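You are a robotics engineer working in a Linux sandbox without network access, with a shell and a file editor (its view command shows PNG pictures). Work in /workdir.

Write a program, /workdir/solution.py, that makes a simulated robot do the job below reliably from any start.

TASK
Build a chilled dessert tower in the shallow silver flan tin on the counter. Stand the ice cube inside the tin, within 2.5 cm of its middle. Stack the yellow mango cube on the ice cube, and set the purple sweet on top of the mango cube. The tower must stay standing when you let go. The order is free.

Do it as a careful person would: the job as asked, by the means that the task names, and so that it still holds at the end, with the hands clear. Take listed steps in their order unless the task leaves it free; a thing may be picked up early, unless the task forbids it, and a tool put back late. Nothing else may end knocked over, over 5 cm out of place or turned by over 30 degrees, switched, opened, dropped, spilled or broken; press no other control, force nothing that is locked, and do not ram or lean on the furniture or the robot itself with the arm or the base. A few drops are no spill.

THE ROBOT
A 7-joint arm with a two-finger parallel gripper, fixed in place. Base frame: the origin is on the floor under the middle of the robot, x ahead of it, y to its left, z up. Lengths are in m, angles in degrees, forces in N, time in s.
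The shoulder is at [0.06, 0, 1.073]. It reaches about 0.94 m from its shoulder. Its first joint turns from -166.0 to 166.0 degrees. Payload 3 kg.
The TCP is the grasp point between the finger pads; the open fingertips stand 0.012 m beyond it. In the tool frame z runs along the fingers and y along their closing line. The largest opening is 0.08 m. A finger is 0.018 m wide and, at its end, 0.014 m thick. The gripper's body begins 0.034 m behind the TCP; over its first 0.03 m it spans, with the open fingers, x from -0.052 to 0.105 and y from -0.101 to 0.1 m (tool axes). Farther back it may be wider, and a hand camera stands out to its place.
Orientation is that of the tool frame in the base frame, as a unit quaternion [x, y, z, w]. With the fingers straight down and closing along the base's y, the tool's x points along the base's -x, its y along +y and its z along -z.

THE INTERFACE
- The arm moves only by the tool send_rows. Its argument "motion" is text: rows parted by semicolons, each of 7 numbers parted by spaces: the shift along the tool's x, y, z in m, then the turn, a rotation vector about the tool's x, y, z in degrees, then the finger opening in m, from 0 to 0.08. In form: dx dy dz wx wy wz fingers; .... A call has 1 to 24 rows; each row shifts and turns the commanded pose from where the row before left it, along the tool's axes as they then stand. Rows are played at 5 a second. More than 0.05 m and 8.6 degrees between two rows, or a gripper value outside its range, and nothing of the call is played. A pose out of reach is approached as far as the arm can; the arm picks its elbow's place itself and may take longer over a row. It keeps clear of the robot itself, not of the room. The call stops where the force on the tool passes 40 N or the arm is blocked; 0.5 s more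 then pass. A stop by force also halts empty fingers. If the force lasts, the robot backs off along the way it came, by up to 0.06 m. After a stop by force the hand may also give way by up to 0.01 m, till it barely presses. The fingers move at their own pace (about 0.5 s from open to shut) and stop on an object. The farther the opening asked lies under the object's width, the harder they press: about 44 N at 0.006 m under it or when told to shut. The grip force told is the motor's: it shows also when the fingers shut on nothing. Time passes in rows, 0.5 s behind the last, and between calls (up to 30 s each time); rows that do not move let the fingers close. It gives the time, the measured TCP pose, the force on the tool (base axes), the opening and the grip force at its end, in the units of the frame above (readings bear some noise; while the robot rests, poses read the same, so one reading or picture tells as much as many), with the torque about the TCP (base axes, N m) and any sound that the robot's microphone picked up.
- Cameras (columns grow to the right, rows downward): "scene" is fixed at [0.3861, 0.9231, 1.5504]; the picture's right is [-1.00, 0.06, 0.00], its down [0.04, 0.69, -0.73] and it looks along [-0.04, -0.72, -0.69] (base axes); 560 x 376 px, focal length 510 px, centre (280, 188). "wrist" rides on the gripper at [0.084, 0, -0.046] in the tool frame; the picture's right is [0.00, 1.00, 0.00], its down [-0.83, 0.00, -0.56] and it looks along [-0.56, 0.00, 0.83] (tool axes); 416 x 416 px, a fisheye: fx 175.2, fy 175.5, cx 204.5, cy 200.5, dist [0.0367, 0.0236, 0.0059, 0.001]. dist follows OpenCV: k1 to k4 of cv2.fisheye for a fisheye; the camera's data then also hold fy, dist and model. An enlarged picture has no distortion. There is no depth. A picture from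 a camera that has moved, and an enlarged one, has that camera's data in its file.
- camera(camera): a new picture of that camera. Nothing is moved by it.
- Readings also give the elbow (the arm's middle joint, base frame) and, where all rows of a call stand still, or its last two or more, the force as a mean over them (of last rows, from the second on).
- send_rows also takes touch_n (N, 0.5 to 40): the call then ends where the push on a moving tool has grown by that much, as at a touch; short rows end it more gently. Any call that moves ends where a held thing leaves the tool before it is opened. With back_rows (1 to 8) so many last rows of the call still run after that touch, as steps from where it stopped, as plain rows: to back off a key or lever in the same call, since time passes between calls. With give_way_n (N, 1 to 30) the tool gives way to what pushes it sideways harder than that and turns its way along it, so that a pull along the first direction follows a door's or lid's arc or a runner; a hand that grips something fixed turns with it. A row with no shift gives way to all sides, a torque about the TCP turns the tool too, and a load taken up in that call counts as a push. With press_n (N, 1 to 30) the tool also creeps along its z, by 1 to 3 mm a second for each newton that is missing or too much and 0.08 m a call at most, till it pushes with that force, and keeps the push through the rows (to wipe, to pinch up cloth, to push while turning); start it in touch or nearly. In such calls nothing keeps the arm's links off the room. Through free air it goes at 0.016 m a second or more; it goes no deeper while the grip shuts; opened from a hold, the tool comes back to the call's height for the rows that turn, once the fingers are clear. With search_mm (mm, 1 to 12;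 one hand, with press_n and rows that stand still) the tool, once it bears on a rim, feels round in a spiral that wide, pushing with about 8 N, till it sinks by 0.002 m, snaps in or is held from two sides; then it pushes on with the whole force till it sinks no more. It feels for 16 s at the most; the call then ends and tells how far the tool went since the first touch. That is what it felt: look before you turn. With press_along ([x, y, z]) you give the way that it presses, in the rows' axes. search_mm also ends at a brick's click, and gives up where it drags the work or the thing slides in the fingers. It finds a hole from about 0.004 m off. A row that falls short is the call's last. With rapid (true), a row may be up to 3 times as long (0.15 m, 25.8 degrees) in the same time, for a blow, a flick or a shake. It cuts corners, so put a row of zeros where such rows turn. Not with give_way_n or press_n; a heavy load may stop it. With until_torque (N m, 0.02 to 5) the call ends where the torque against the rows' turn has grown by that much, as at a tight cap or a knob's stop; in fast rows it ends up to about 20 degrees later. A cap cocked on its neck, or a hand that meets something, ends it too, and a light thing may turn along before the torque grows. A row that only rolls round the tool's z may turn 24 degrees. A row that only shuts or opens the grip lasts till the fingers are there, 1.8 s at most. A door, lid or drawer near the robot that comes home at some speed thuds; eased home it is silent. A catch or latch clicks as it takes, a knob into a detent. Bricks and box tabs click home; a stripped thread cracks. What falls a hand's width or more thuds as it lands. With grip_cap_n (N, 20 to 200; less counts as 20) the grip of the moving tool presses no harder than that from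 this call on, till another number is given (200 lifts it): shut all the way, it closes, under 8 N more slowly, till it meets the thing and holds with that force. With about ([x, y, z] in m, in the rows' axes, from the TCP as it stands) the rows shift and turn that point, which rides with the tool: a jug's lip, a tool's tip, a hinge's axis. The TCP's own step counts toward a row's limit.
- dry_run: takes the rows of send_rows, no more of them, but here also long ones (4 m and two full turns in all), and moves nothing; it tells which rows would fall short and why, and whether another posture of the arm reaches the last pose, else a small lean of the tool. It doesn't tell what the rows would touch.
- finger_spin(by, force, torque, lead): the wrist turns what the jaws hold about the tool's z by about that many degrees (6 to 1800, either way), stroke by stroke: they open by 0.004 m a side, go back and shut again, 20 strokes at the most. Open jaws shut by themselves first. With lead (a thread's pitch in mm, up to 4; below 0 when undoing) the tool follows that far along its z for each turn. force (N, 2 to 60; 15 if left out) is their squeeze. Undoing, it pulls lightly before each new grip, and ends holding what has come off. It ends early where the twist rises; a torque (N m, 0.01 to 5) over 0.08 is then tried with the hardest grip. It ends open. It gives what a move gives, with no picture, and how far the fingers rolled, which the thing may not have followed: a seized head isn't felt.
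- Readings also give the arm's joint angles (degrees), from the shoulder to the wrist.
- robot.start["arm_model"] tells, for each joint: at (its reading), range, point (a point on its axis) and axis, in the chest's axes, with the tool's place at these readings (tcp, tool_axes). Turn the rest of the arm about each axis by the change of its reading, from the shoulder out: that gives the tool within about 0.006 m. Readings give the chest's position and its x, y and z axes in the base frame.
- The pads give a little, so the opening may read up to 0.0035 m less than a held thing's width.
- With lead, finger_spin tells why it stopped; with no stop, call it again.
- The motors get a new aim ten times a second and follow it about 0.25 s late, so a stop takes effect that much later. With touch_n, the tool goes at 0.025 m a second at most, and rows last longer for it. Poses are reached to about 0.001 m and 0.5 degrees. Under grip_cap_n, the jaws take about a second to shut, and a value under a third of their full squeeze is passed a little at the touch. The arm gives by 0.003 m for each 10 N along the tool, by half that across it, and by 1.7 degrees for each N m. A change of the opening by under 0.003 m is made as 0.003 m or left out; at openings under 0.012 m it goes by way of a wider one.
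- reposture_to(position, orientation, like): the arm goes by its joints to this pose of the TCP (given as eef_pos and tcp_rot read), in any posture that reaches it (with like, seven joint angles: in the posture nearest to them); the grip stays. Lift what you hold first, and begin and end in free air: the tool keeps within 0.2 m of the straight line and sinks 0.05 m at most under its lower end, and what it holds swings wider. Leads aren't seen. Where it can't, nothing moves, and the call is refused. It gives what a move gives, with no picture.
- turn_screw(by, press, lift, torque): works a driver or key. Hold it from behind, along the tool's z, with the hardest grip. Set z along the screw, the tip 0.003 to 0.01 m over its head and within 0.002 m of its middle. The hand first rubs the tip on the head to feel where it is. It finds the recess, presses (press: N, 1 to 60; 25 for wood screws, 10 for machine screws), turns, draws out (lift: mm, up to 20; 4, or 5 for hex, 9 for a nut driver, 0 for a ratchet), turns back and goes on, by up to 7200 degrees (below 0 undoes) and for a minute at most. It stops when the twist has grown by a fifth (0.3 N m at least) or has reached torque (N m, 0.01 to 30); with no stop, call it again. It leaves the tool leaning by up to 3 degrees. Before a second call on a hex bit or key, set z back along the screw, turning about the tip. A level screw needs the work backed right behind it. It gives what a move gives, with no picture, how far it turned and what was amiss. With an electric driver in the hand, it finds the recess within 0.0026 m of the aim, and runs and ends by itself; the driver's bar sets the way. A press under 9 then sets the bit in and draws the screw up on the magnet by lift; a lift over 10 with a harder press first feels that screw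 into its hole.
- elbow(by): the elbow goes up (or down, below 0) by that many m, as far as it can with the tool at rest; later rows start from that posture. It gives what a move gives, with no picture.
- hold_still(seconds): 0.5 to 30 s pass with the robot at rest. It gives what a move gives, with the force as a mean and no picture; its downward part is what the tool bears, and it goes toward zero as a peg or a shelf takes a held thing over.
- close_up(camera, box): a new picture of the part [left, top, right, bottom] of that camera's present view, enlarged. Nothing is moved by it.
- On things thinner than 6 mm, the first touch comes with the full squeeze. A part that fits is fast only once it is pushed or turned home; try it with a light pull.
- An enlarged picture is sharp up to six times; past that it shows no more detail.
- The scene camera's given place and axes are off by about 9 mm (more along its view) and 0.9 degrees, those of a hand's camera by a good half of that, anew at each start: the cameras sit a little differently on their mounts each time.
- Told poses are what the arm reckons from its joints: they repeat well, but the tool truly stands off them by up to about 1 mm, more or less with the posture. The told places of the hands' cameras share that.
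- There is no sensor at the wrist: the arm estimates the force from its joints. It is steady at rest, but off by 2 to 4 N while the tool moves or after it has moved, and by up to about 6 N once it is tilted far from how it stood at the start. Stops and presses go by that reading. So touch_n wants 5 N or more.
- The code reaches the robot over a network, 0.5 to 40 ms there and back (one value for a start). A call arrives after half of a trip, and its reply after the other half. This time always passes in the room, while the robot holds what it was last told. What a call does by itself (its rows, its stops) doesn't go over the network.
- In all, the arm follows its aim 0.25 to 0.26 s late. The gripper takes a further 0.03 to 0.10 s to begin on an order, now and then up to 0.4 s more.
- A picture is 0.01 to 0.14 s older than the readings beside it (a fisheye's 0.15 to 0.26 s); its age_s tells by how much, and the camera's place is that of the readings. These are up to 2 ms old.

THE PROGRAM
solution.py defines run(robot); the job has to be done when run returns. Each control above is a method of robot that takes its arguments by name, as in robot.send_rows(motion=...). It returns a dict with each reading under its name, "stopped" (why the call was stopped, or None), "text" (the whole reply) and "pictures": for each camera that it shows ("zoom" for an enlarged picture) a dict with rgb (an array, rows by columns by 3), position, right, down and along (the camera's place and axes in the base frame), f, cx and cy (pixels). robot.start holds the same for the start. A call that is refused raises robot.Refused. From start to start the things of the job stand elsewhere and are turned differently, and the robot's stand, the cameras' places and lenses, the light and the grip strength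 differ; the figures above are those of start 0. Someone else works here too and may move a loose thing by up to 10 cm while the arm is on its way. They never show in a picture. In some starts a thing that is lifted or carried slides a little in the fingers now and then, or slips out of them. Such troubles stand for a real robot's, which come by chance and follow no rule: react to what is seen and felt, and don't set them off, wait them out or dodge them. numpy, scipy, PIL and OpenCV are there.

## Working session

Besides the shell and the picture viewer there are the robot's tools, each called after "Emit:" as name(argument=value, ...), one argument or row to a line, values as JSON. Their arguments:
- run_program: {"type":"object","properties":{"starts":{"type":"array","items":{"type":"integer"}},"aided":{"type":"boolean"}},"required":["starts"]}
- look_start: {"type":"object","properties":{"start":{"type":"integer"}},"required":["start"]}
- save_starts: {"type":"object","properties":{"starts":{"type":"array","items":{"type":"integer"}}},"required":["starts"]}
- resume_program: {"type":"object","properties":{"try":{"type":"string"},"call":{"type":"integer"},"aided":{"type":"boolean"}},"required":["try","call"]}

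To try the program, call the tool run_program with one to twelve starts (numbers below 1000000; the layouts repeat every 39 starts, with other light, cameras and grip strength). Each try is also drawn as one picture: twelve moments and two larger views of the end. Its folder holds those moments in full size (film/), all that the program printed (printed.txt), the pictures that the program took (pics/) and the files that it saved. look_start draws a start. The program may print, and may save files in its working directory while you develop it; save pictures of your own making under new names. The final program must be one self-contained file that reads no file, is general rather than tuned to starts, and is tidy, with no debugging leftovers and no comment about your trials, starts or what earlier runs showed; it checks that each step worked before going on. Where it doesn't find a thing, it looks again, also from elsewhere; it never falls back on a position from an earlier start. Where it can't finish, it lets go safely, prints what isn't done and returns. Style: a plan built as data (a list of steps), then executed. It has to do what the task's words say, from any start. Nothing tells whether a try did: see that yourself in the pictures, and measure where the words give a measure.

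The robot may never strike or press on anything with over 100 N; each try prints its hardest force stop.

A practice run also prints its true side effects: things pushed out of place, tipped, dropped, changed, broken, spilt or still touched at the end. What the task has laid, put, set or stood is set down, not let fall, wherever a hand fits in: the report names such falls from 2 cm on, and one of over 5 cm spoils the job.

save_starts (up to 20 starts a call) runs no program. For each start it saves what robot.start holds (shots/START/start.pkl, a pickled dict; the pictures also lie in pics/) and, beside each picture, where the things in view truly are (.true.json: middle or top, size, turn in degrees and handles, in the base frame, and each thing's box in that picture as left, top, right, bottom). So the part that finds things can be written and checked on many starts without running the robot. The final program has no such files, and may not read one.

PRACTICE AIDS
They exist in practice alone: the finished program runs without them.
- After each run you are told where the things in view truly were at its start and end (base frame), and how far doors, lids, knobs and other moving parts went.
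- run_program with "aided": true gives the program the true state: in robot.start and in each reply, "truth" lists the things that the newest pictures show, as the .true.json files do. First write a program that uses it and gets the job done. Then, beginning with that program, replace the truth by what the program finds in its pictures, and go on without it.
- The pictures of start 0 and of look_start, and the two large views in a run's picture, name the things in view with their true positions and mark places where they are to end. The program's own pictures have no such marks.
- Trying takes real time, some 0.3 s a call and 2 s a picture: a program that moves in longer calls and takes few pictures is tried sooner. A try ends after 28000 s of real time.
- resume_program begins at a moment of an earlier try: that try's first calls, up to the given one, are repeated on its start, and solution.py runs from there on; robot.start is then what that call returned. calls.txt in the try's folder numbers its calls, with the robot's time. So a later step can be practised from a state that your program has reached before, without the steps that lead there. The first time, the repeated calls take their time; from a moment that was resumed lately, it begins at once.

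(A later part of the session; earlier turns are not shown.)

View /workdir/dev/ov0.png

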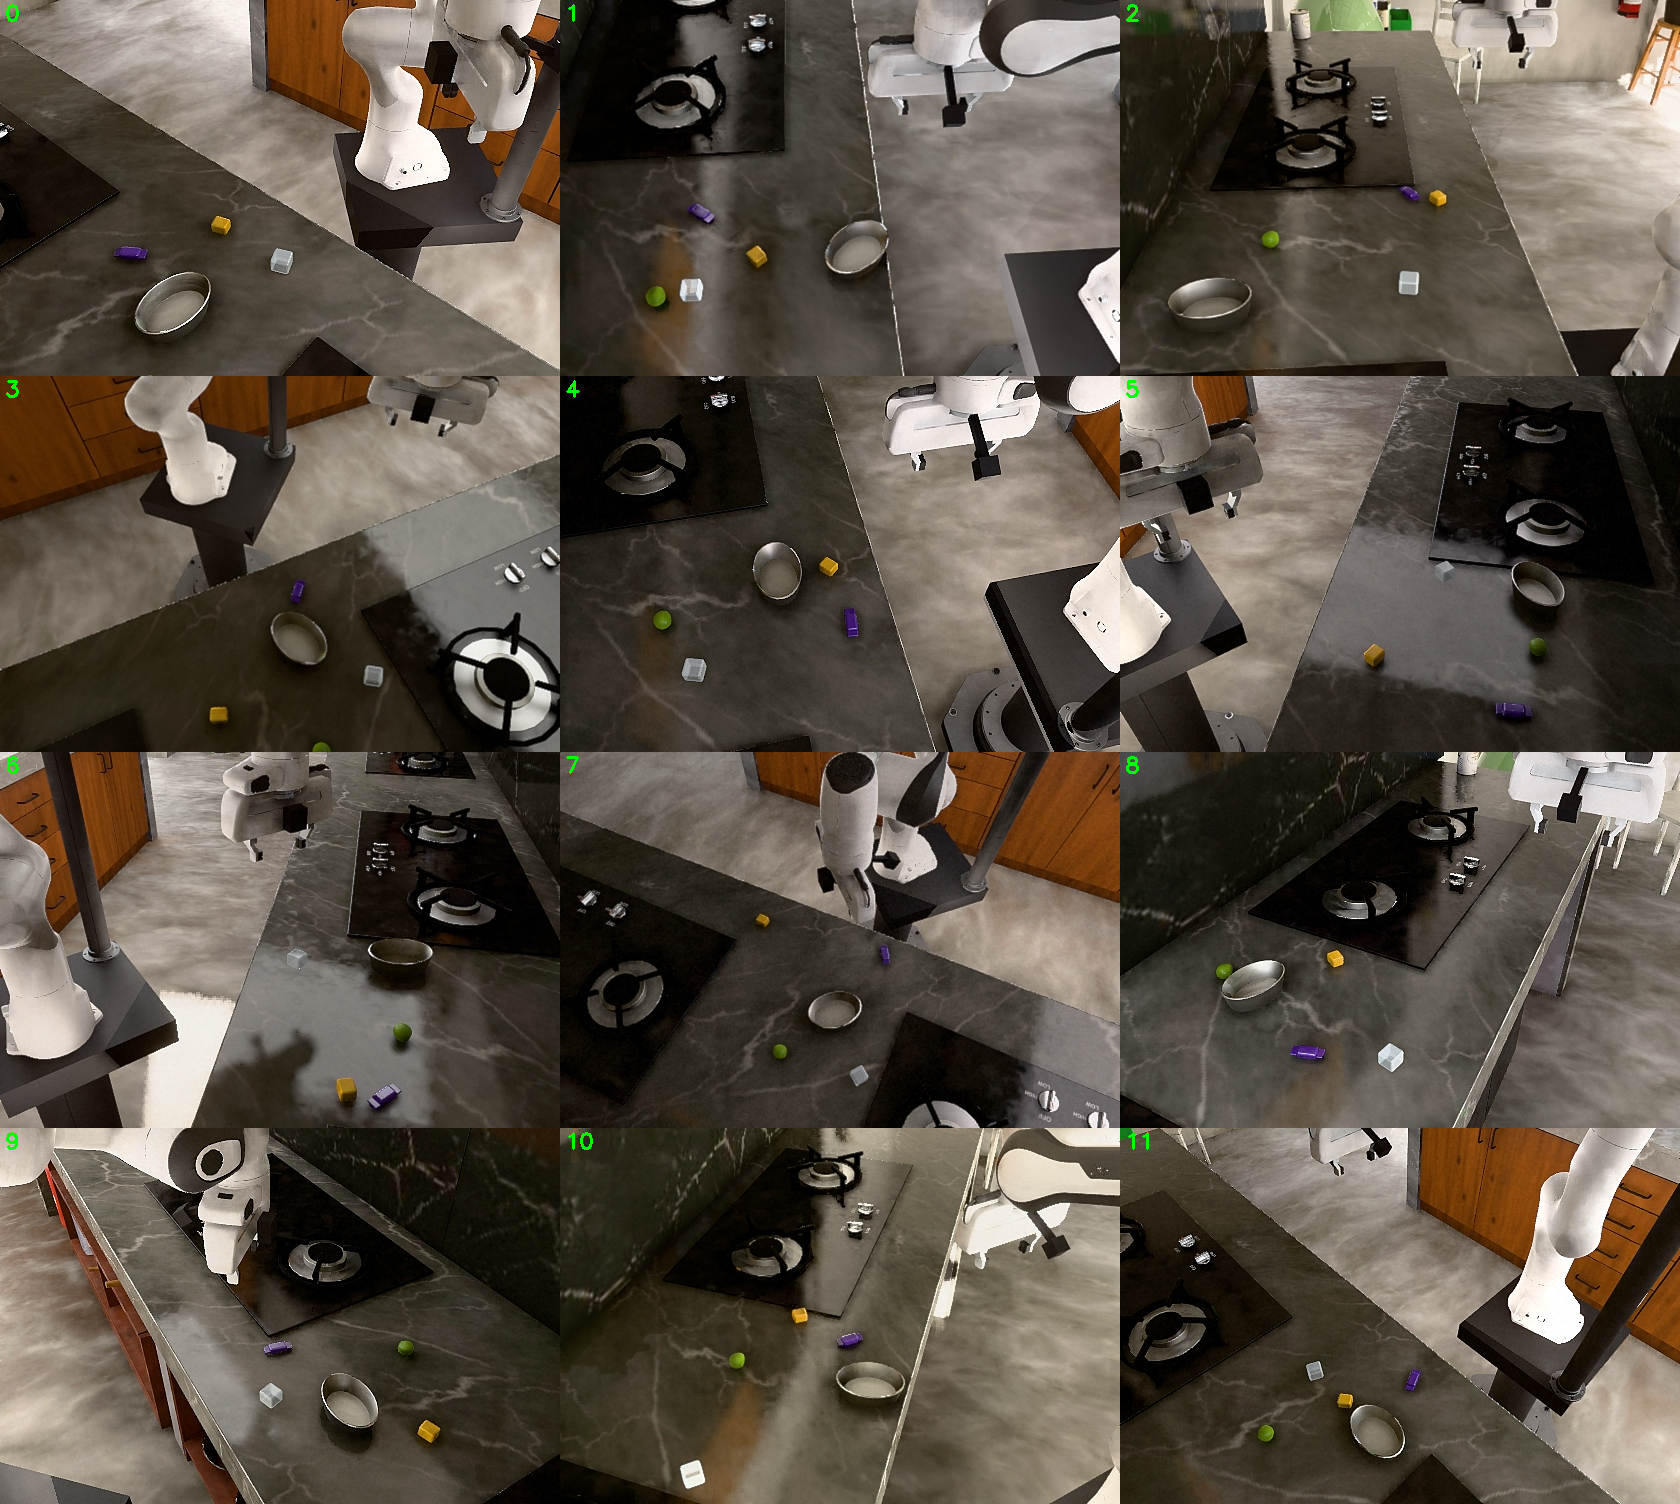

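View /workdir/dev/ov1.png

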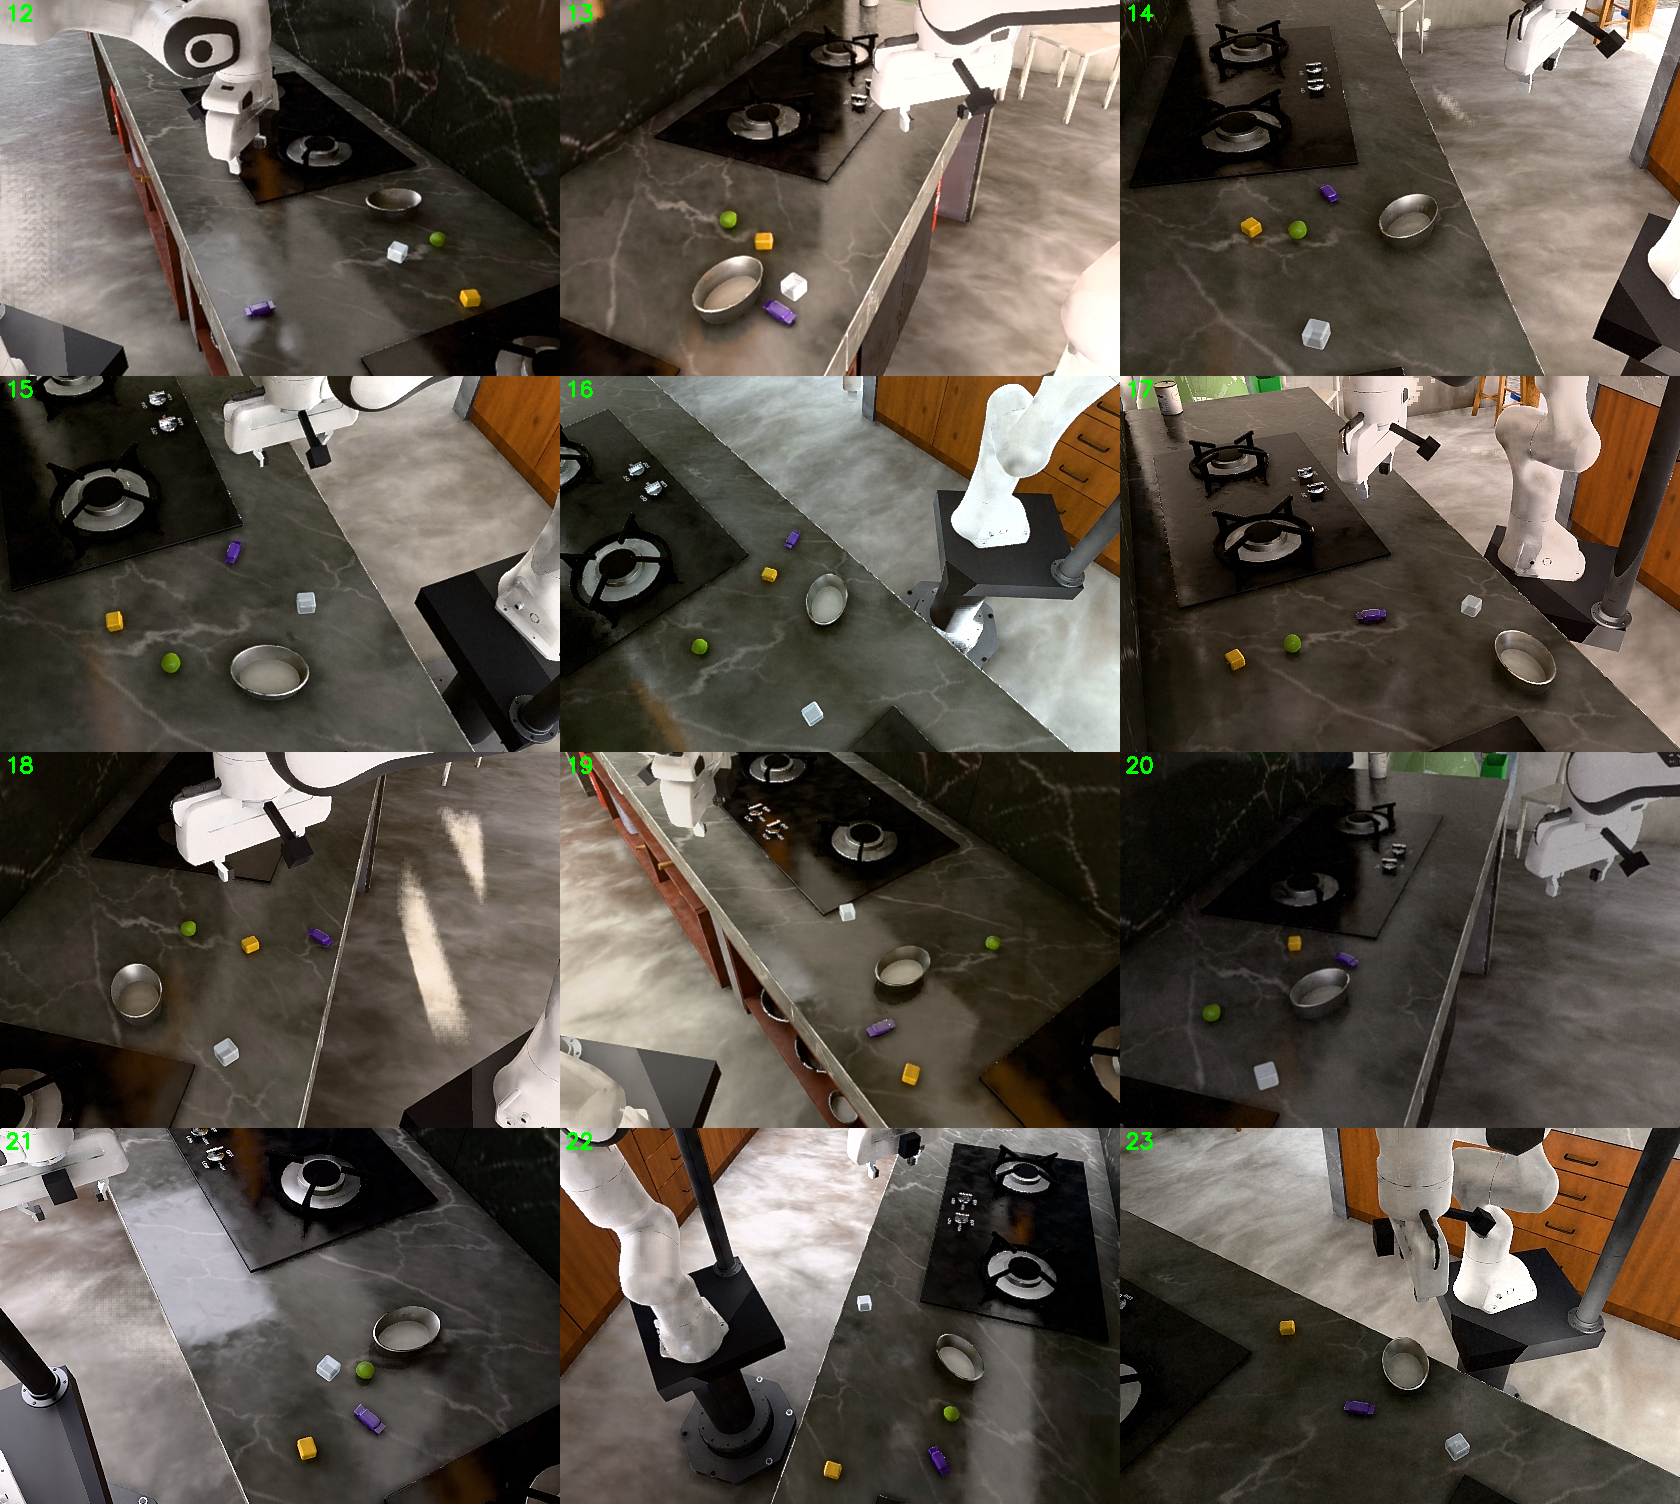

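View /workdir/dev/ov2.png

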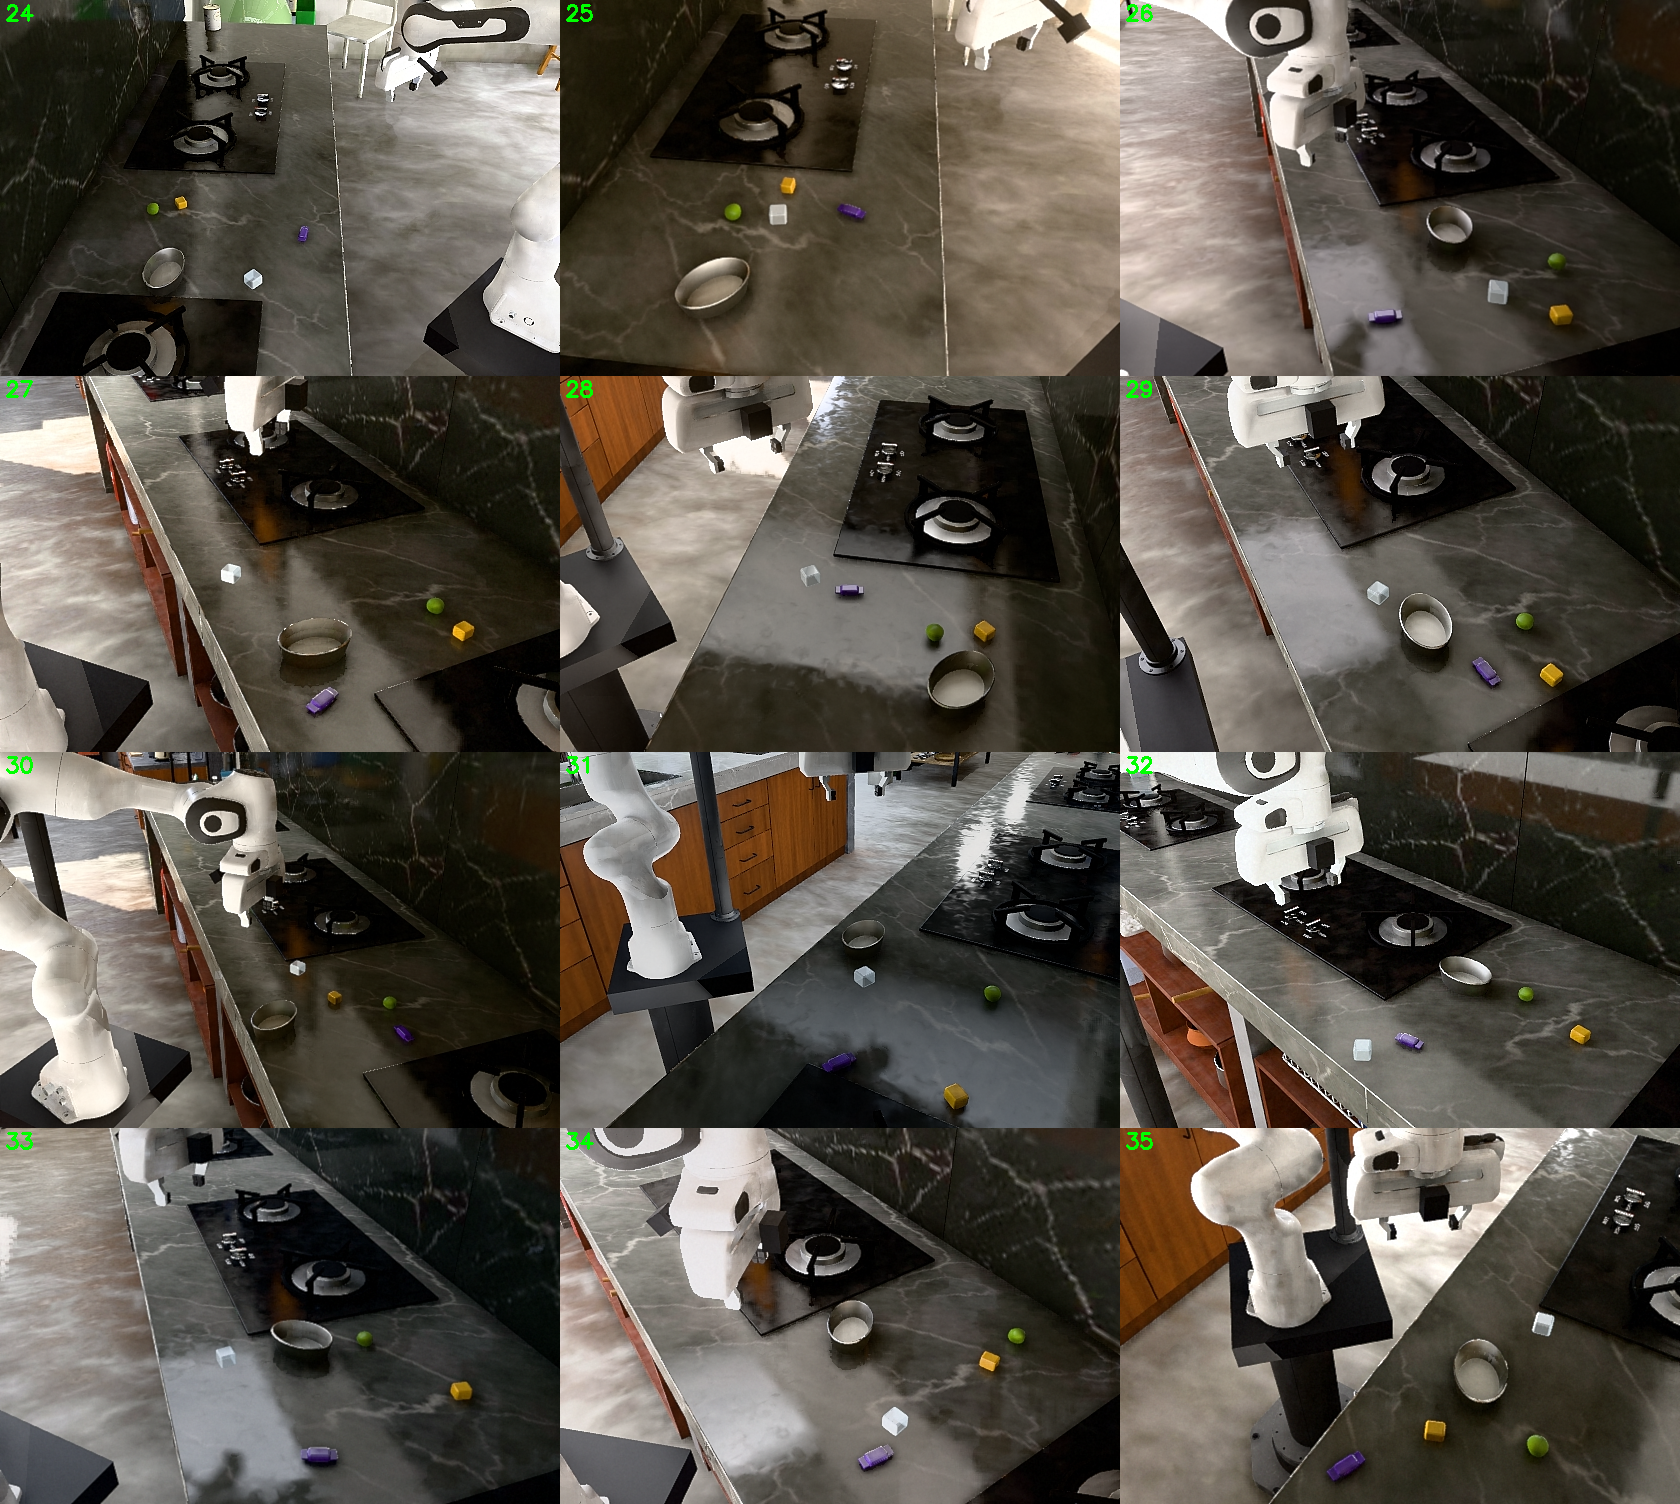

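```bash
cd /workdir; cat > dev/st.py <<'E'
import pickle,json,numpy as np,cv2,sys
ims=[]
for s in range(39):
    d=pickle.load(open(f'shots/{s}/start.pkl','rb'))
    T={}
    for c in('scene','wrist'):
        for th in json.load(open(f'shots/{s}/pics/000_{c}.true.json'))['things']: T[th['name']]=th
    P={k:np.array(v.get('centre',v.get('top')))[:2] for k,v in T.items()}
    n=['ice cube','frozen mango chunk','milk sweet','llanera']
    r=[np.linalg.norm(P[k]-[.06,0]) for k in n]
    m=n+(['calamansi'] if 'calamansi' in P else [])
    dd=sorted((round(float(np.linalg.norm(P[a]-P[b])),3),a[:4],b[:4]) for i,a in enumerate(m) for b in m[:i])
    print(s,np.round(r,2),dd[:2],[T[k].get('foot_top_z',T[k].get('top'))[-1] for k in n],[T[k].get('tilt') for k in n[:3]], [k for k in T if k not in m and k!='flan mould' and 'knob' not in k], d['joint angles'][6])
    im=d['pictures']['wrist']['rgb'][:,:,::-1].copy()
    cv2.putText(im,str(s),(5,20),0,0.7,(0,255,0),2)
    ims.append(im)
cv2.imwrite(f'dev/ow.png',np.vstack([np.hstack(ims[r*4:r*4+4]) for r in range(3)]))
print(d['arm_model'])
E
python dev/st.py
```

```text
0 [0.51 0.51 0.65 0.67] [(0.131, 'froz', 'ice '), (0.146, 'llan', 'milk')] [0.926, 0.92, 0.913, 0.904] [0, 0, 0] [] 79.6
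1 [0.8  0.7  0.82 0.53] [(0.118, 'froz', 'ice '), (0.146, 'milk', 'froz')] [0.926, 0.92, 0.913, 0.904] [0, 0, 0] [] 70.9
2 [0.45 0.48 0.54 0.75] [(0.061, 'milk', 'froz'), (0.261, 'froz', 'ice ')] [0.926, 0.92, 0.913, 0.904] [0, 0, 0] [] 27.6
3 [0.75 0.71 0.53 0.62] [(0.114, 'llan', 'milk'), (0.151, 'llan', 'ice ')] [0.926, 0.92, 0.913, 0.904] [0, 0, 0] [] 86.7
4 [0.81 0.58 0.55 0.67] [(0.091, 'llan', 'froz'), (0.118, 'milk', 'froz')] [0.926, 0.92, 0.913, 0.904] [0, 0, 0] [] 77.6
5 [0.66 0.56 0.8  0.82] [(0.17, 'llan', 'ice '), (0.232, 'milk', 'froz')] [0.926, 0.92, 0.913, 0.904] [0, 0, 0] [] 26.2
6 [0.49 0.61 0.66 0.68] [(0.052, 'milk', 'froz'), (0.129, 'cala', 'milk')] [0.926, 0.92, 0.913, 0.904] [0, 0, 0] [] 62.5
7 [0.76 0.53 0.46 0.64] [(0.147, 'llan', 'ice '), (0.148, 'cala', 'llan')] [0.926, 0.92, 0.913, 0.904] [0, 0, 0] [] 46.3
8 [0.56 0.79 0.68 0.85] [(0.132, 'milk', 'ice '), (0.161, 'llan', 'froz')] [0.926, 0.92, 0.913, 0.904] [0, 0, 0] [] 56.7
9 [0.49 0.69 0.58 0.59] [(0.125, 'milk', 'ice '), (0.132, 'llan', 'ice ')] [0.926, 0.92, 0.913, 0.904] [0, 0, 0] [] 61.1
10 [0.69 0.68 0.56 0.46] [(0.124, 'milk', 'froz'), (0.135, 'llan', 'milk')] [0.926, 0.92, 0.913, 0.904] [0, 0, 0] [] 2.6
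11 [0.68 0.66 0.52 0.66] [(0.099, 'froz', 'ice '), (0.1, 'llan', 'froz')] [0.926, 0.92, 0.913, 0.904] [0, 0, 0] [] 42.3
12 [0.75 0.83 0.47 0.83] [(0.095, 'cala', 'ice '), (0.131, 'cala', 'llan')] [0.926, 0.92, 0.913, 0.904] [0, 0, 0] [] 52.4
13 [0.44 0.54 0.45 0.53] [(0.047, 'milk', 'ice '), (0.082, 'llan', 'milk')] [0.926, 0.92, 0.913, 0.904] [0, 0, 0] [] 17.8
14 [0.73 0.82 0.7  0.55] [(0.153, 'milk', 'froz'), (0.173, 'llan', 'milk')] [0.926, 0.92, 0.913, 0.904] [0, 0, 0] [] 29.5
15 [0.52 0.84 0.63 0.62] [(0.13, 'cala', 'froz'), (0.147, 'llan', 'ice ')] [0.926, 0.92, 0.913, 0.904] [0, 0, 0] [] 66.4
16 [0.75 0.63 0.55 0.57] [(0.111, 'milk', 'froz'), (0.15, 'llan', 'froz')] [0.926, 0.92, 0.913, 0.904] [0, 0, 0] [] 2.0
17 [0.45 0.81 0.57 0.57] [(0.094, 'cala', 'froz'), (0.154, 'cala', 'milk')] [0.926, 0.92, 0.913, 0.904] [0, 0, 0] [] 62.8
18 [0.54 0.56 0.45 0.71] [(0.129, 'cala', 'froz'), (0.135, 'milk', 'froz')] [0.926, 0.92, 0.913, 0.904] [0, 0, 0] [] 47.3
19 [0.62 0.52 0.5  0.6 ] [(0.1, 'milk', 'froz'), (0.131, 'llan', 'milk')] [0.926, 0.92, 0.913, 0.904] [0, 0, 0] [] 80.7
20 [0.66 0.82 0.7  0.66] [(0.124, 'milk', 'froz'), (0.127, 'llan', 'milk')] [0.926, 0.92, 0.913, 0.904] [0, 0, 0] [] -0.8
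21 [0.64 0.57 0.67 0.79] [(0.105, 'milk', 'ice '), (0.11, 'milk', 'froz')] [0.926, 0.92, 0.913, 0.904] [0, 0, 0] [] 108.7
22 [0.45 0.55 0.69 0.67] [(0.198, 'milk', 'froz'), (0.219, 'llan', 'milk')] [0.926, 0.92, 0.913, 0.904] [0, 0, 0] [] 75.3
23 [0.56 0.53 0.55 0.45] [(0.112, 'llan', 'milk'), (0.175, 'llan', 'ice ')] [0.926, 0.92, 0.913, 0.904] [0, 0, 0] [] 51.3
24 [0.65 0.86 0.53 0.84] [(0.192, 'llan', 'ice '), (0.192, 'milk', 'ice ')] [0.926, 0.92, 0.913, 0.904] [0, 0, 0] [] -1.3
25 [0.74 0.75 0.62 0.8 ] [(0.085, 'froz', 'ice '), (0.135, 'milk', 'ice ')] [0.926, 0.92, 0.913, 0.904] [0, 0, 0] [] 21.3
26 [0.68 0.76 0.49 0.66] [(0.102, 'froz', 'ice '), (0.131, 'cala', 'froz')] [0.926, 0.92, 0.913, 0.904] [0, 0, 0] [] 58.8
27 [0.44 0.74 0.49 0.49] [(0.072, 'cala', 'froz'), (0.106, 'llan', 'milk')] [0.926, 0.92, 0.913, 0.904] [0, 0, 0] [] 47.8
28 [0.54 0.85 0.62 0.82] [(0.079, 'milk', 'ice '), (0.084, 'cala', 'froz')] [0.926, 0.92, 0.913, 0.904] [0, 0, 0] [] 46.7
29 [0.57 0.77 0.67 0.61] [(0.101, 'milk', 'froz'), (0.115, 'llan', 'ice ')] [0.926, 0.92, 0.913, 0.904] [0, 0, 0] [] 81.7
30 [0.54 0.57 0.69 0.41] [(0.105, 'cala', 'milk'), (0.127, 'cala', 'froz')] [0.926, 0.92, 0.913, 0.904] [0, 0, 0] [] 42.2
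31 [0.59 0.85 0.69 0.54] [(0.123, 'llan', 'ice '), (0.177, 'milk', 'froz')] [0.926, 0.92, 0.913, 0.904] [0, 0, 0] [] 58.7
32 [0.48 0.8  0.55 0.77] [(0.086, 'milk', 'ice '), (0.217, 'llan', 'milk')] [0.926, 0.92, 0.913, 0.904] [0, 0, 0] [] 96.8
33 [0.46 0.81 0.56 0.61] [(0.121, 'cala', 'llan'), (0.145, 'llan', 'ice ')] [0.926, 0.92, 0.913, 0.904] [0, 0, 0] [] 63.4
34 [0.52 0.73 0.48 0.55] [(0.066, 'milk', 'ice '), (0.217, 'froz', 'ice ')] [0.926, 0.92, 0.913, 0.904] [0, 0, 0] [] 30.4
35 [0.54 0.52 0.51 0.5 ] [(0.12, 'llan', 'froz'), (0.135, 'milk', 'froz')] [0.926, 0.92, 0.913, 0.904] [0, 0, 0] [] 36.1
36 [0.65 0.68 0.54 0.63] [(0.084, 'froz', 'ice '), (0.115, 'llan', 'milk')] [0.926, 0.92, 0.913, 0.904] [0, 0, 0] [] 41.6
37 [0.81 0.72 0.65 0.9 ] [(0.082, 'milk', 'froz'), (0.1, 'llan', 'ice ')] [0.926, 0.92, 0.913, 0.904] [0, 0, 0] [] 85.4
38 [0.82 0.74 0.78 0.53] [(0.052, 'milk', 'ice '), (0.063, 'milk', 'froz')] [0.926, 0.92, 0.913, 0.904] [0, 0, 0] [] 84.6
{'at': [37.16, -54.69, 53.31, 115.71, 41.93, 100.81, 84.56], 'range': [[-164.0, 164.0], [-99.0, 99.0], [-164.0, 164.0], [6.0, 174.0], [-164.0, 164.0], [-33.0, 179.0], [-209.0, 119.0]], 'point': [[0.06, 0.0, 0.0], [0.06, 0.0, 0.0], [-0.1455, -0.1558, 0.1826], [-0.1628, -0.0858, 0.2229], [-0.1826, 0.2832, 0.3557], [-0.1826, 0.2832, 0.3557], [-0.1745, 0.371, 0.2488]], 'axis': [[0.0, 0.0, 1.0], [-0.604, 0.797, 0.0], [-0.6504, -0.4929, 0.5779], [-0.7302, 0.1962, -0.6544], [0.0937, 0.9776, 0.1886], [-0.9955, 0.0949, 0.0025], [-0.0024, 0.0013, -1.0]], 'slides': [False, False, False, False, False, False, False], 'tcp': [-0.1748, 0.3711, 0.1488], 'tool_axes': [[-1.0, 0.0, 0.0024], [0.0, 1.0, 0.0013], [-0.0024, 0.0013, -1.0]]}
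```

View /workdir/dev/ow.png

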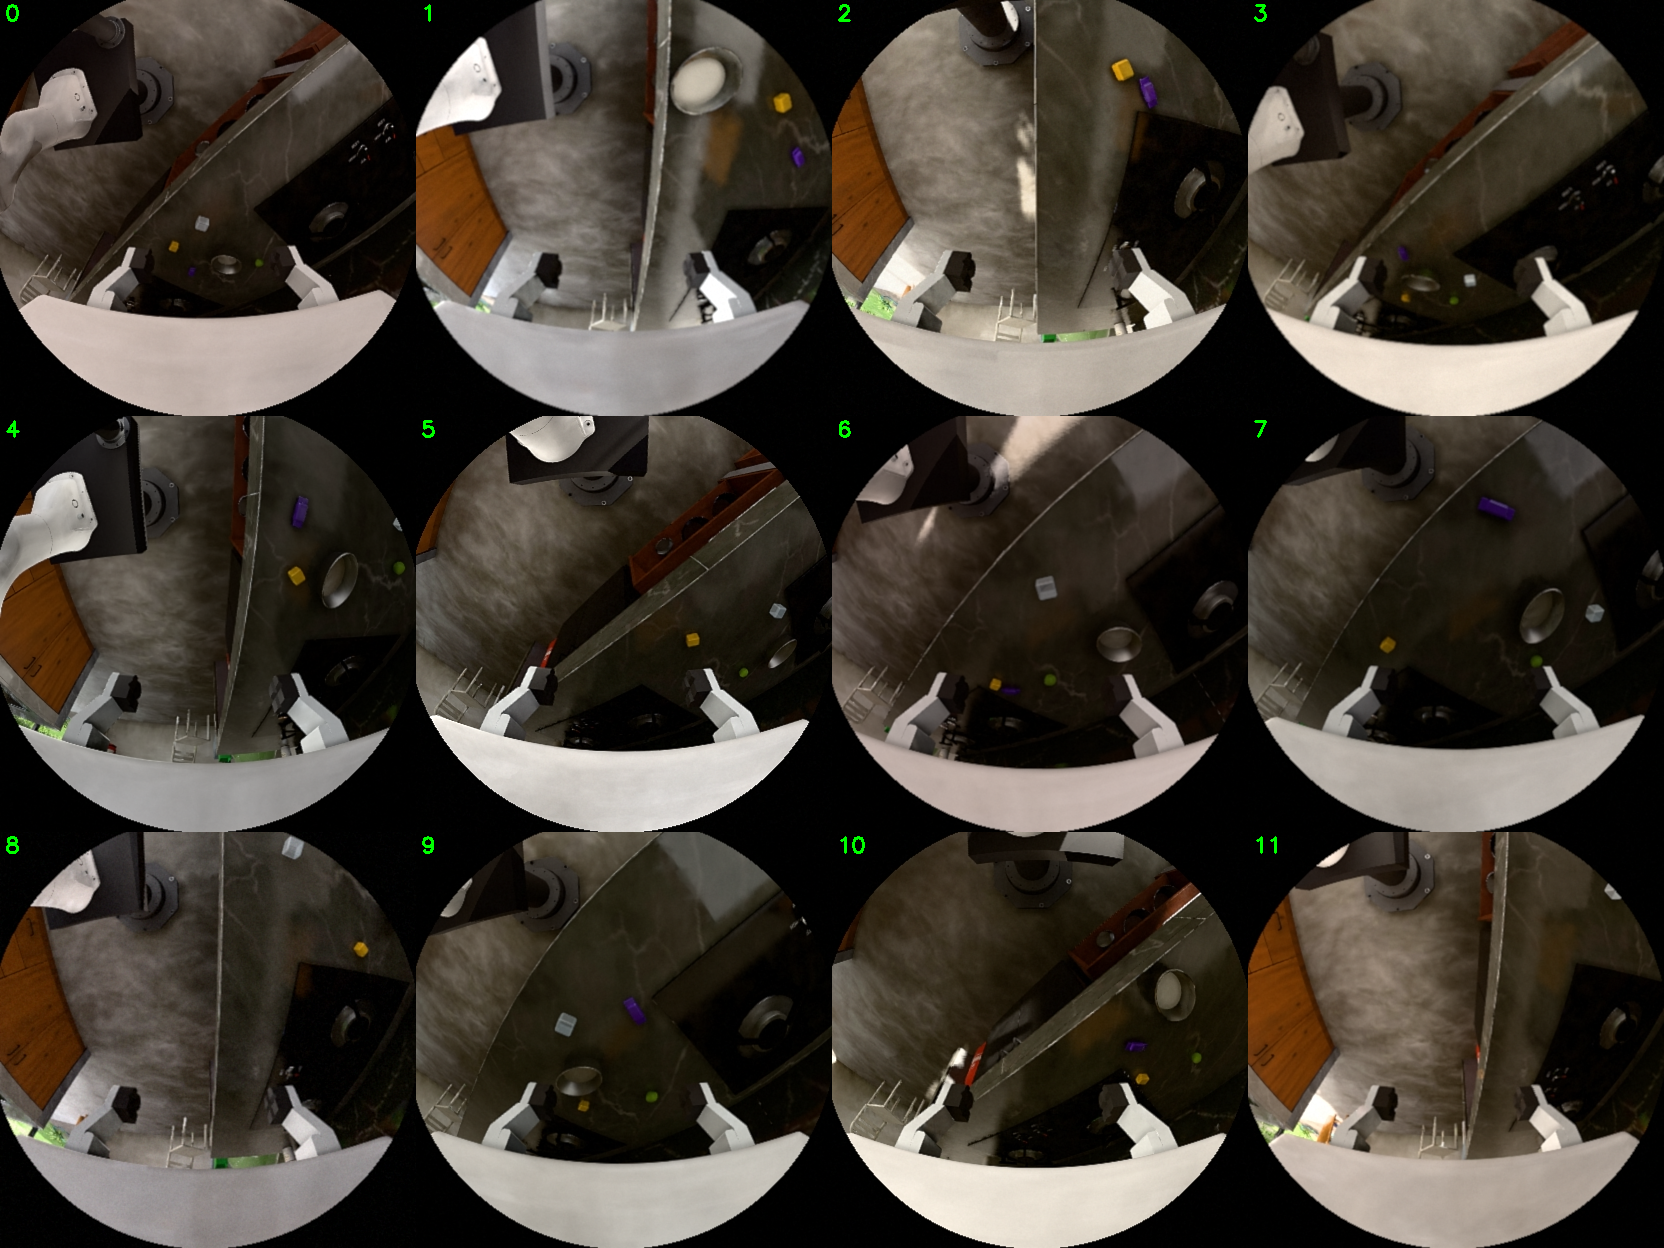

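```bash
cd /workdir; cat > solution.py <<'E'
import numpy as np, pickle
from scipy.spatial.transform import Rotation as Rot

def frame(head, pitch):
    return (Rot.from_euler('z', head, degrees=True) * Rot.from_euler('y', 180 + pitch, degrees=True))

def run(robot):
    log=[]
    st={'r':robot.start,'head':0.,'pitch':0.}
    def rec(tag,r):
        log.append((tag,r)); st['r']=r; return r
    def move(p,head,pitch,f=0.08,**kw):
        r=st['r']; p0=np.array(r['eef_pos']); R0=Rot.from_quat(r['tcp_rot']); p=np.array(p)
        n=int(max(2,np.ceil(np.linalg.norm(p-p0)/0.03),np.ceil(np.hypot(head-st['head'],pitch-st['pitch'])/8)))
        rows=[];pp,RR=p0,R0
        for i in range(1,n+1):
            a=i/n; pi=p0+(p-p0)*a; Ri=frame(st['head']+(head-st['head'])*a,st['pitch']+(pitch-st['pitch'])*a)
            rows.append([*RR.inv().apply(pi-pp),*(RR.inv()*Ri).as_rotvec(degrees=True),f]); pp,RR=pi,Ri
        for k in range(0,n,24):
            m=';'.join(' '.join('%.5f'%v for v in row) for row in rows[k:k+24])
            if k==0: print('DRY',robot.dry_run(motion=m))
            r=rec('move',robot.send_rows(motion=m,**kw))
        st['head'],st['pitch']=head,pitch
        print('move',p,head,pitch,'->',r['text'],list(r.get('pictures',{})), np.round(np.array(r['eef_pos'])-p,4),(Rot.from_quat(r['tcp_rot']).inv()*frame(head,pitch)).as_rotvec(degrees=True))
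    print(robot.start.keys(), robot.start['truth'])
    T={t['name']:t for t in (robot.start['truth']['things'] if isinstance(robot.start['truth'],dict) else robot.start['truth'])}
    r=rec('fing',robot.close_up(camera='wrist',box=[70,150,350,340]))
    print({k:v for k,v in r.items() if k!='pictures'},{k:{a:b for a,b in v.items() if a!='rgb'} for k,v in r['pictures'].items()})
    for n in ['ice cube','frozen mango chunk','milk sweet','llanera']:
        c=np.array(T[n].get('centre',T[n].get('top')))
        b=np.degrees(np.arctan2(c[1],c[0]-.06))
        move([c[0],c[1],0.99],b,0)
        rec('w',robot.camera(camera='wrist'))
        rec('z',robot.close_up(camera='wrist',box=[130,130,280,280]))
    rec('s',robot.camera(camera='scene'))
    u=np.array([np.cos(np.radians(b)),np.sin(np.radians(b)),0])
    move(np.array([.06,0,1.02])+u*.7,b+180,0)
    rec('s',robot.camera(camera='scene'))
    for rr in (.78,.79,.80,.81):
        move(np.array([.06,0,1.02])+u*rr,b+180,0)
    move(np.array([.06,0,1.02])+u*.8,b+180,30)
    rec('s',robot.camera(camera='scene'))
    rec('w',robot.camera(camera='wrist'))
    pickle.dump(log,open('log.pkl','wb'))
E
```

```text
(no output)
```

Emit:
run_program(
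  starts=[0],
  aided=true,
)

```text
start 0: the program crashed; ended at 0 s after 1 calls; force stops 0; side effects: none; picture: runs/003_start0/film.png
truly, at the start (base frame, m): ice cube middle [0.344, 0.419, 0.913], turned -112.0 degrees; llanera top [0.506, 0.498, 0.904], turned -137.0 degrees; frozen mango chunk middle [0.442, 0.332, 0.91], turned -26.0 degrees; milk sweet middle [0.589, 0.378, 0.906], turned -10.0 degrees
truly, at the end (base frame, m): ice cube middle [0.344, 0.419, 0.913], turned -112.0 degrees; llanera top [0.506, 0.498, 0.904], turned -137.0 degrees; frozen mango chunk middle [0.442, 0.332, 0.91], turned -26.0 degrees; milk sweet middle [0.589, 0.378, 0.906], turned -10.0 degrees
dict_keys(['stopped', 'text', 't', 'eef_pos', 'tcp_rot', 'wrist_force', 'wrist_torque', 'gripper_width', 'finger_force', 'joint angles', 'elbow', 'chest position', 'chest axes', 'truth', 'pictures', 'arm_model']) [{'name': 'ice cube', 'centre': [0.344, 0.419, 0.913], 'size': [0.03, 0.03, 0.026], 'yaw': -112.0, 'tilt': 0, 'foot_top_z': [0.9, 0.926]}, {'name': 'llanera', 'top': [0.506, 0.498, 0.904], 'size': [0.074, 0.051], 'yaw': -137.0}, {'name': 'frozen mango chunk', 'centre': [0.442, 0.332, 0.91], 'size': [0.028, 0.024, 0.02], 'yaw': -26.0, 'tilt': 0, 'foot_top_z': [0.9, 0.92]}, {'name': 'milk sweet', 'centre': [0.589, 0.378, 0.906], 'size': [0.034, 0.02, 0.013], 'yaw': -10.0, 'tilt': 0, 'foot_top_z': [0.9, 0.913]}]
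{'stopped': None, 'text': '0.97 times; it has an f, cx and cy of its own', '0.97 times; it has an f, cx and cy of its own': '', 'truth': [{'name': 'ice cube', 'centre': [0.344, 0.419, 0.913], 'size': [0.03, 0.03, 0.026], 'yaw': -112.0, 'tilt': 0, 'foot_top_z': [0.9, 0.926]}, {'name': 'llanera', 'top': [0.506, 0.498, 0.904], 'size': [0.074, 0.051], 'yaw': -137.0}, {'name': 'frozen mango chunk', 'centre': [0.442, 0.332, 0.91], 'size': [0.028, 0.024, 0.02], 'yaw': -26.0, 'tilt': 0, 'foot_top_z': [0.9, 0.92]}, {'name': 'milk sweet', 'centre': [0.589, 0.378, 0.906], 'size': [0.034, 0.02, 0.013], 'yaw': -10.0, 'tilt': 0, 'foot_top_z': [0.9, 0.913]}]} {'zoom': {'position': array([0.04  , 0.4294, 1.2441]), 'right': array([-5.e-04,  1.e+00, -5.e-04]), 'down': array([8.261e-01, 6.000e-04, 5.636e-01]), 'along': array([ 5.636e-01, -1.000e-04, -8.261e-01]), 'f': 169.7, 'cx': 195.7, 'cy': 133.7, 'age_s': 0.206}}
Traceback (most recent call last):
  File "solution.py", line 32, in run
    move([c[0],c[1],0.99],b,0)
    ~~~~^^^^^^^^^^^^^^^^^^^^^^
  File "solution.py", line 13, in move
    r=st['r']; p0=np.array(r['eef_pos']); R0=Rot.from_quat(r['tcp_rot']); p=np.array(p)
                           ~^^^^^^^^^^^
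KeyError: 'eef_pos'
```

```bash
cd /workdir; sed -i "s/log.append((tag,r)); st\['r'\]=r; return r/log.append((tag,r)); st['r']=r if 'eef_pos' in r else st['r']; return r/" solution.py; ls -R runs/003_start0
```

```text
runs/003_start0:
calls.txt
film
film.png
pics
printed.txt
solution.py

runs/003_start0/film:
00_0s.png
01_0s.png
02_0s.png
03_0s.png
04_0s.png
05_0s.png
06_0s.png
07_0s.png
08_0s.png
09_0s.png
10_0s.png
11_0s.png

runs/003_start0/pics:
000_scene.json
000_scene.png
000_wrist.json
000_wrist.png
001_zoom.json
001_zoom.png
```

Emit:
run_program(
  starts=[0],
  aided=true,
)

```text
start 0: the program ran to its end; ended at 19 s after 33 calls; force stops 0; side effects: none; picture: runs/004_start0/film.png
truly, at the start (base frame, m): ice cube middle [0.344, 0.419, 0.913], turned -112.0 degrees; llanera top [0.506, 0.498, 0.904], turned -137.0 degrees; frozen mango chunk middle [0.442, 0.332, 0.91], turned -26.0 degrees; milk sweet middle [0.589, 0.378, 0.906], turned -10.0 degrees
truly, at the end (base frame, m): ice cube middle [0.344, 0.419, 0.913], turned -112.0 degrees; llanera top [0.506, 0.498, 0.904], turned -137.0 degrees; calamansi middle [0.53, 0.615, 0.913], turned -135.0 degrees; flan mould middle [0.506, 0.498, 0.918], turned -137.0 degrees
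], 'yaw': -10.0, 'tilt': 0, 'foot_top_z': [0.9, 0.913]}, {'name': 'calamansi', 'centre': [0.53, 0.615, 0.913], 'size': [0.03, 0.03, 0.026], 'yaw': -135.0, 'tilt': 0, 'foot_top_z': [0.9, 0.926]}, {'name': 'flan mould', 'centre': [0.506, 0.498, 0.918], 'size': [0.122, 0.08, 0.036], 'yaw': -137.0, 'tilt': 0, 'foot_top_z': [0.9, 0.936]}], 'pictures': {}}
move [0.60038711 0.60339189 1.02      ] 228.1529370077753 0 -> t: 17.0
eef_pos: [0.5875, 0.5884, 1.0202]
tcp_rot: [0.913, 0.408, -0.001, -0.002]
wrist_force: [0.4, -0.7, -1.0]
wrist_torque: [-0.14, -0.03, -0.19]
gripper_width: 0.08
finger_force: 0.0
joint angles: [45.7, 61.1, 7.6, 30.4, -6.5, 88.7, -178.6]
elbow: [0.273, 0.2341, 1.154]
out of reach, approached as far as the arm can: row 1 (row 1: the arm is stretched; short by 0.01 m and 0.0 degrees)
joints allow a turn about the tool's z of: [300.0, -30.0]
chest position: [0.0, -0.0001, 1.073]
chest axes: [[1.0, 0.0, 0.0], [0.0, 1.0, 0.0], [0.0, 0.0, 1.0]] [] [-0.0129 -0.015   0.0002] [-0.25598821  0.01112558  0.00473745]
DRY {'stopped': None, 'text': 'every row is in reach', 'every row is in reach': '', 'truth': [{'name': 'ice cube', 'centre': [0.344, 0.419, 0.913], 'size': [0.03, 0.03, 0.026], 'yaw': -112.0, 'tilt': 0, 'foot_top_z': [0.9, 0.926]}, {'name': 'llanera', 'top': [0.506, 0.498, 0.904], 'size': [0.074, 0.051], 'yaw': -137.0}, {'name': 'frozen mango chunk', 'centre': [0.442, 0.332, 0.91], 'size': [0.028, 0.024, 0.02], 'yaw': -26.0, 'tilt': 0, 'foot_top_z': [0.9, 0.92]}, {'name': 'milk sweet', 'centre': [0.589, 0.378, 0.906], 'size': [0.034, 0.02, 0.013], 'yaw': -10.0, 'tilt': 0, 'foot_top_z': [0.9, 0.913]}, {'name': 'calamansi', 'centre': [0.53, 0.615, 0.913], 'size': [0.03, 0.03, 0.026], 'yaw': -135.0, 'tilt': 0, 'foot_top_z': [0.9, 0.926]}, {'name': 'flan mould',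 'centre': [0.506, 0.498, 0.918], 'size': [0.122, 0.08, 0.036], 'yaw': -137.0, 'tilt': 0, 'foot_top_z': [0.9, 0.936]}], 'pictures': {}}
move [0.59371567 0.5959426  1.02      ] 228.1529370077753 30 -> t: 18.5
eef_pos: [0.5937, 0.5965, 1.0204]
tcp_rot: [0.882, 0.392, 0.24, -0.102]
wrist_force: [0.4, 1.1, -1.4]
wrist_torque: [-0.13, -0.03, -0.19]
gripper_width: 0.08
finger_force: 0.0
joint angles: [45.9, 35.1, 2.8, 86.2, -3.9, 28.6, -177.4]
elbow: [0.23, 0.182, 1.284]
joints allow a turn about the tool's z of: [330.0, -50.0]
chest position: [0.0, -0.0001, 1.073]
chest axes: [[1.0, 0.0, 0.0], [0.0, 1.0, 0.0], [0.0, 0.0, 1.0]] [] [-0.      0.0006  0.0004] [ 0.58650021 -0.23371403 -0.07068019]
```

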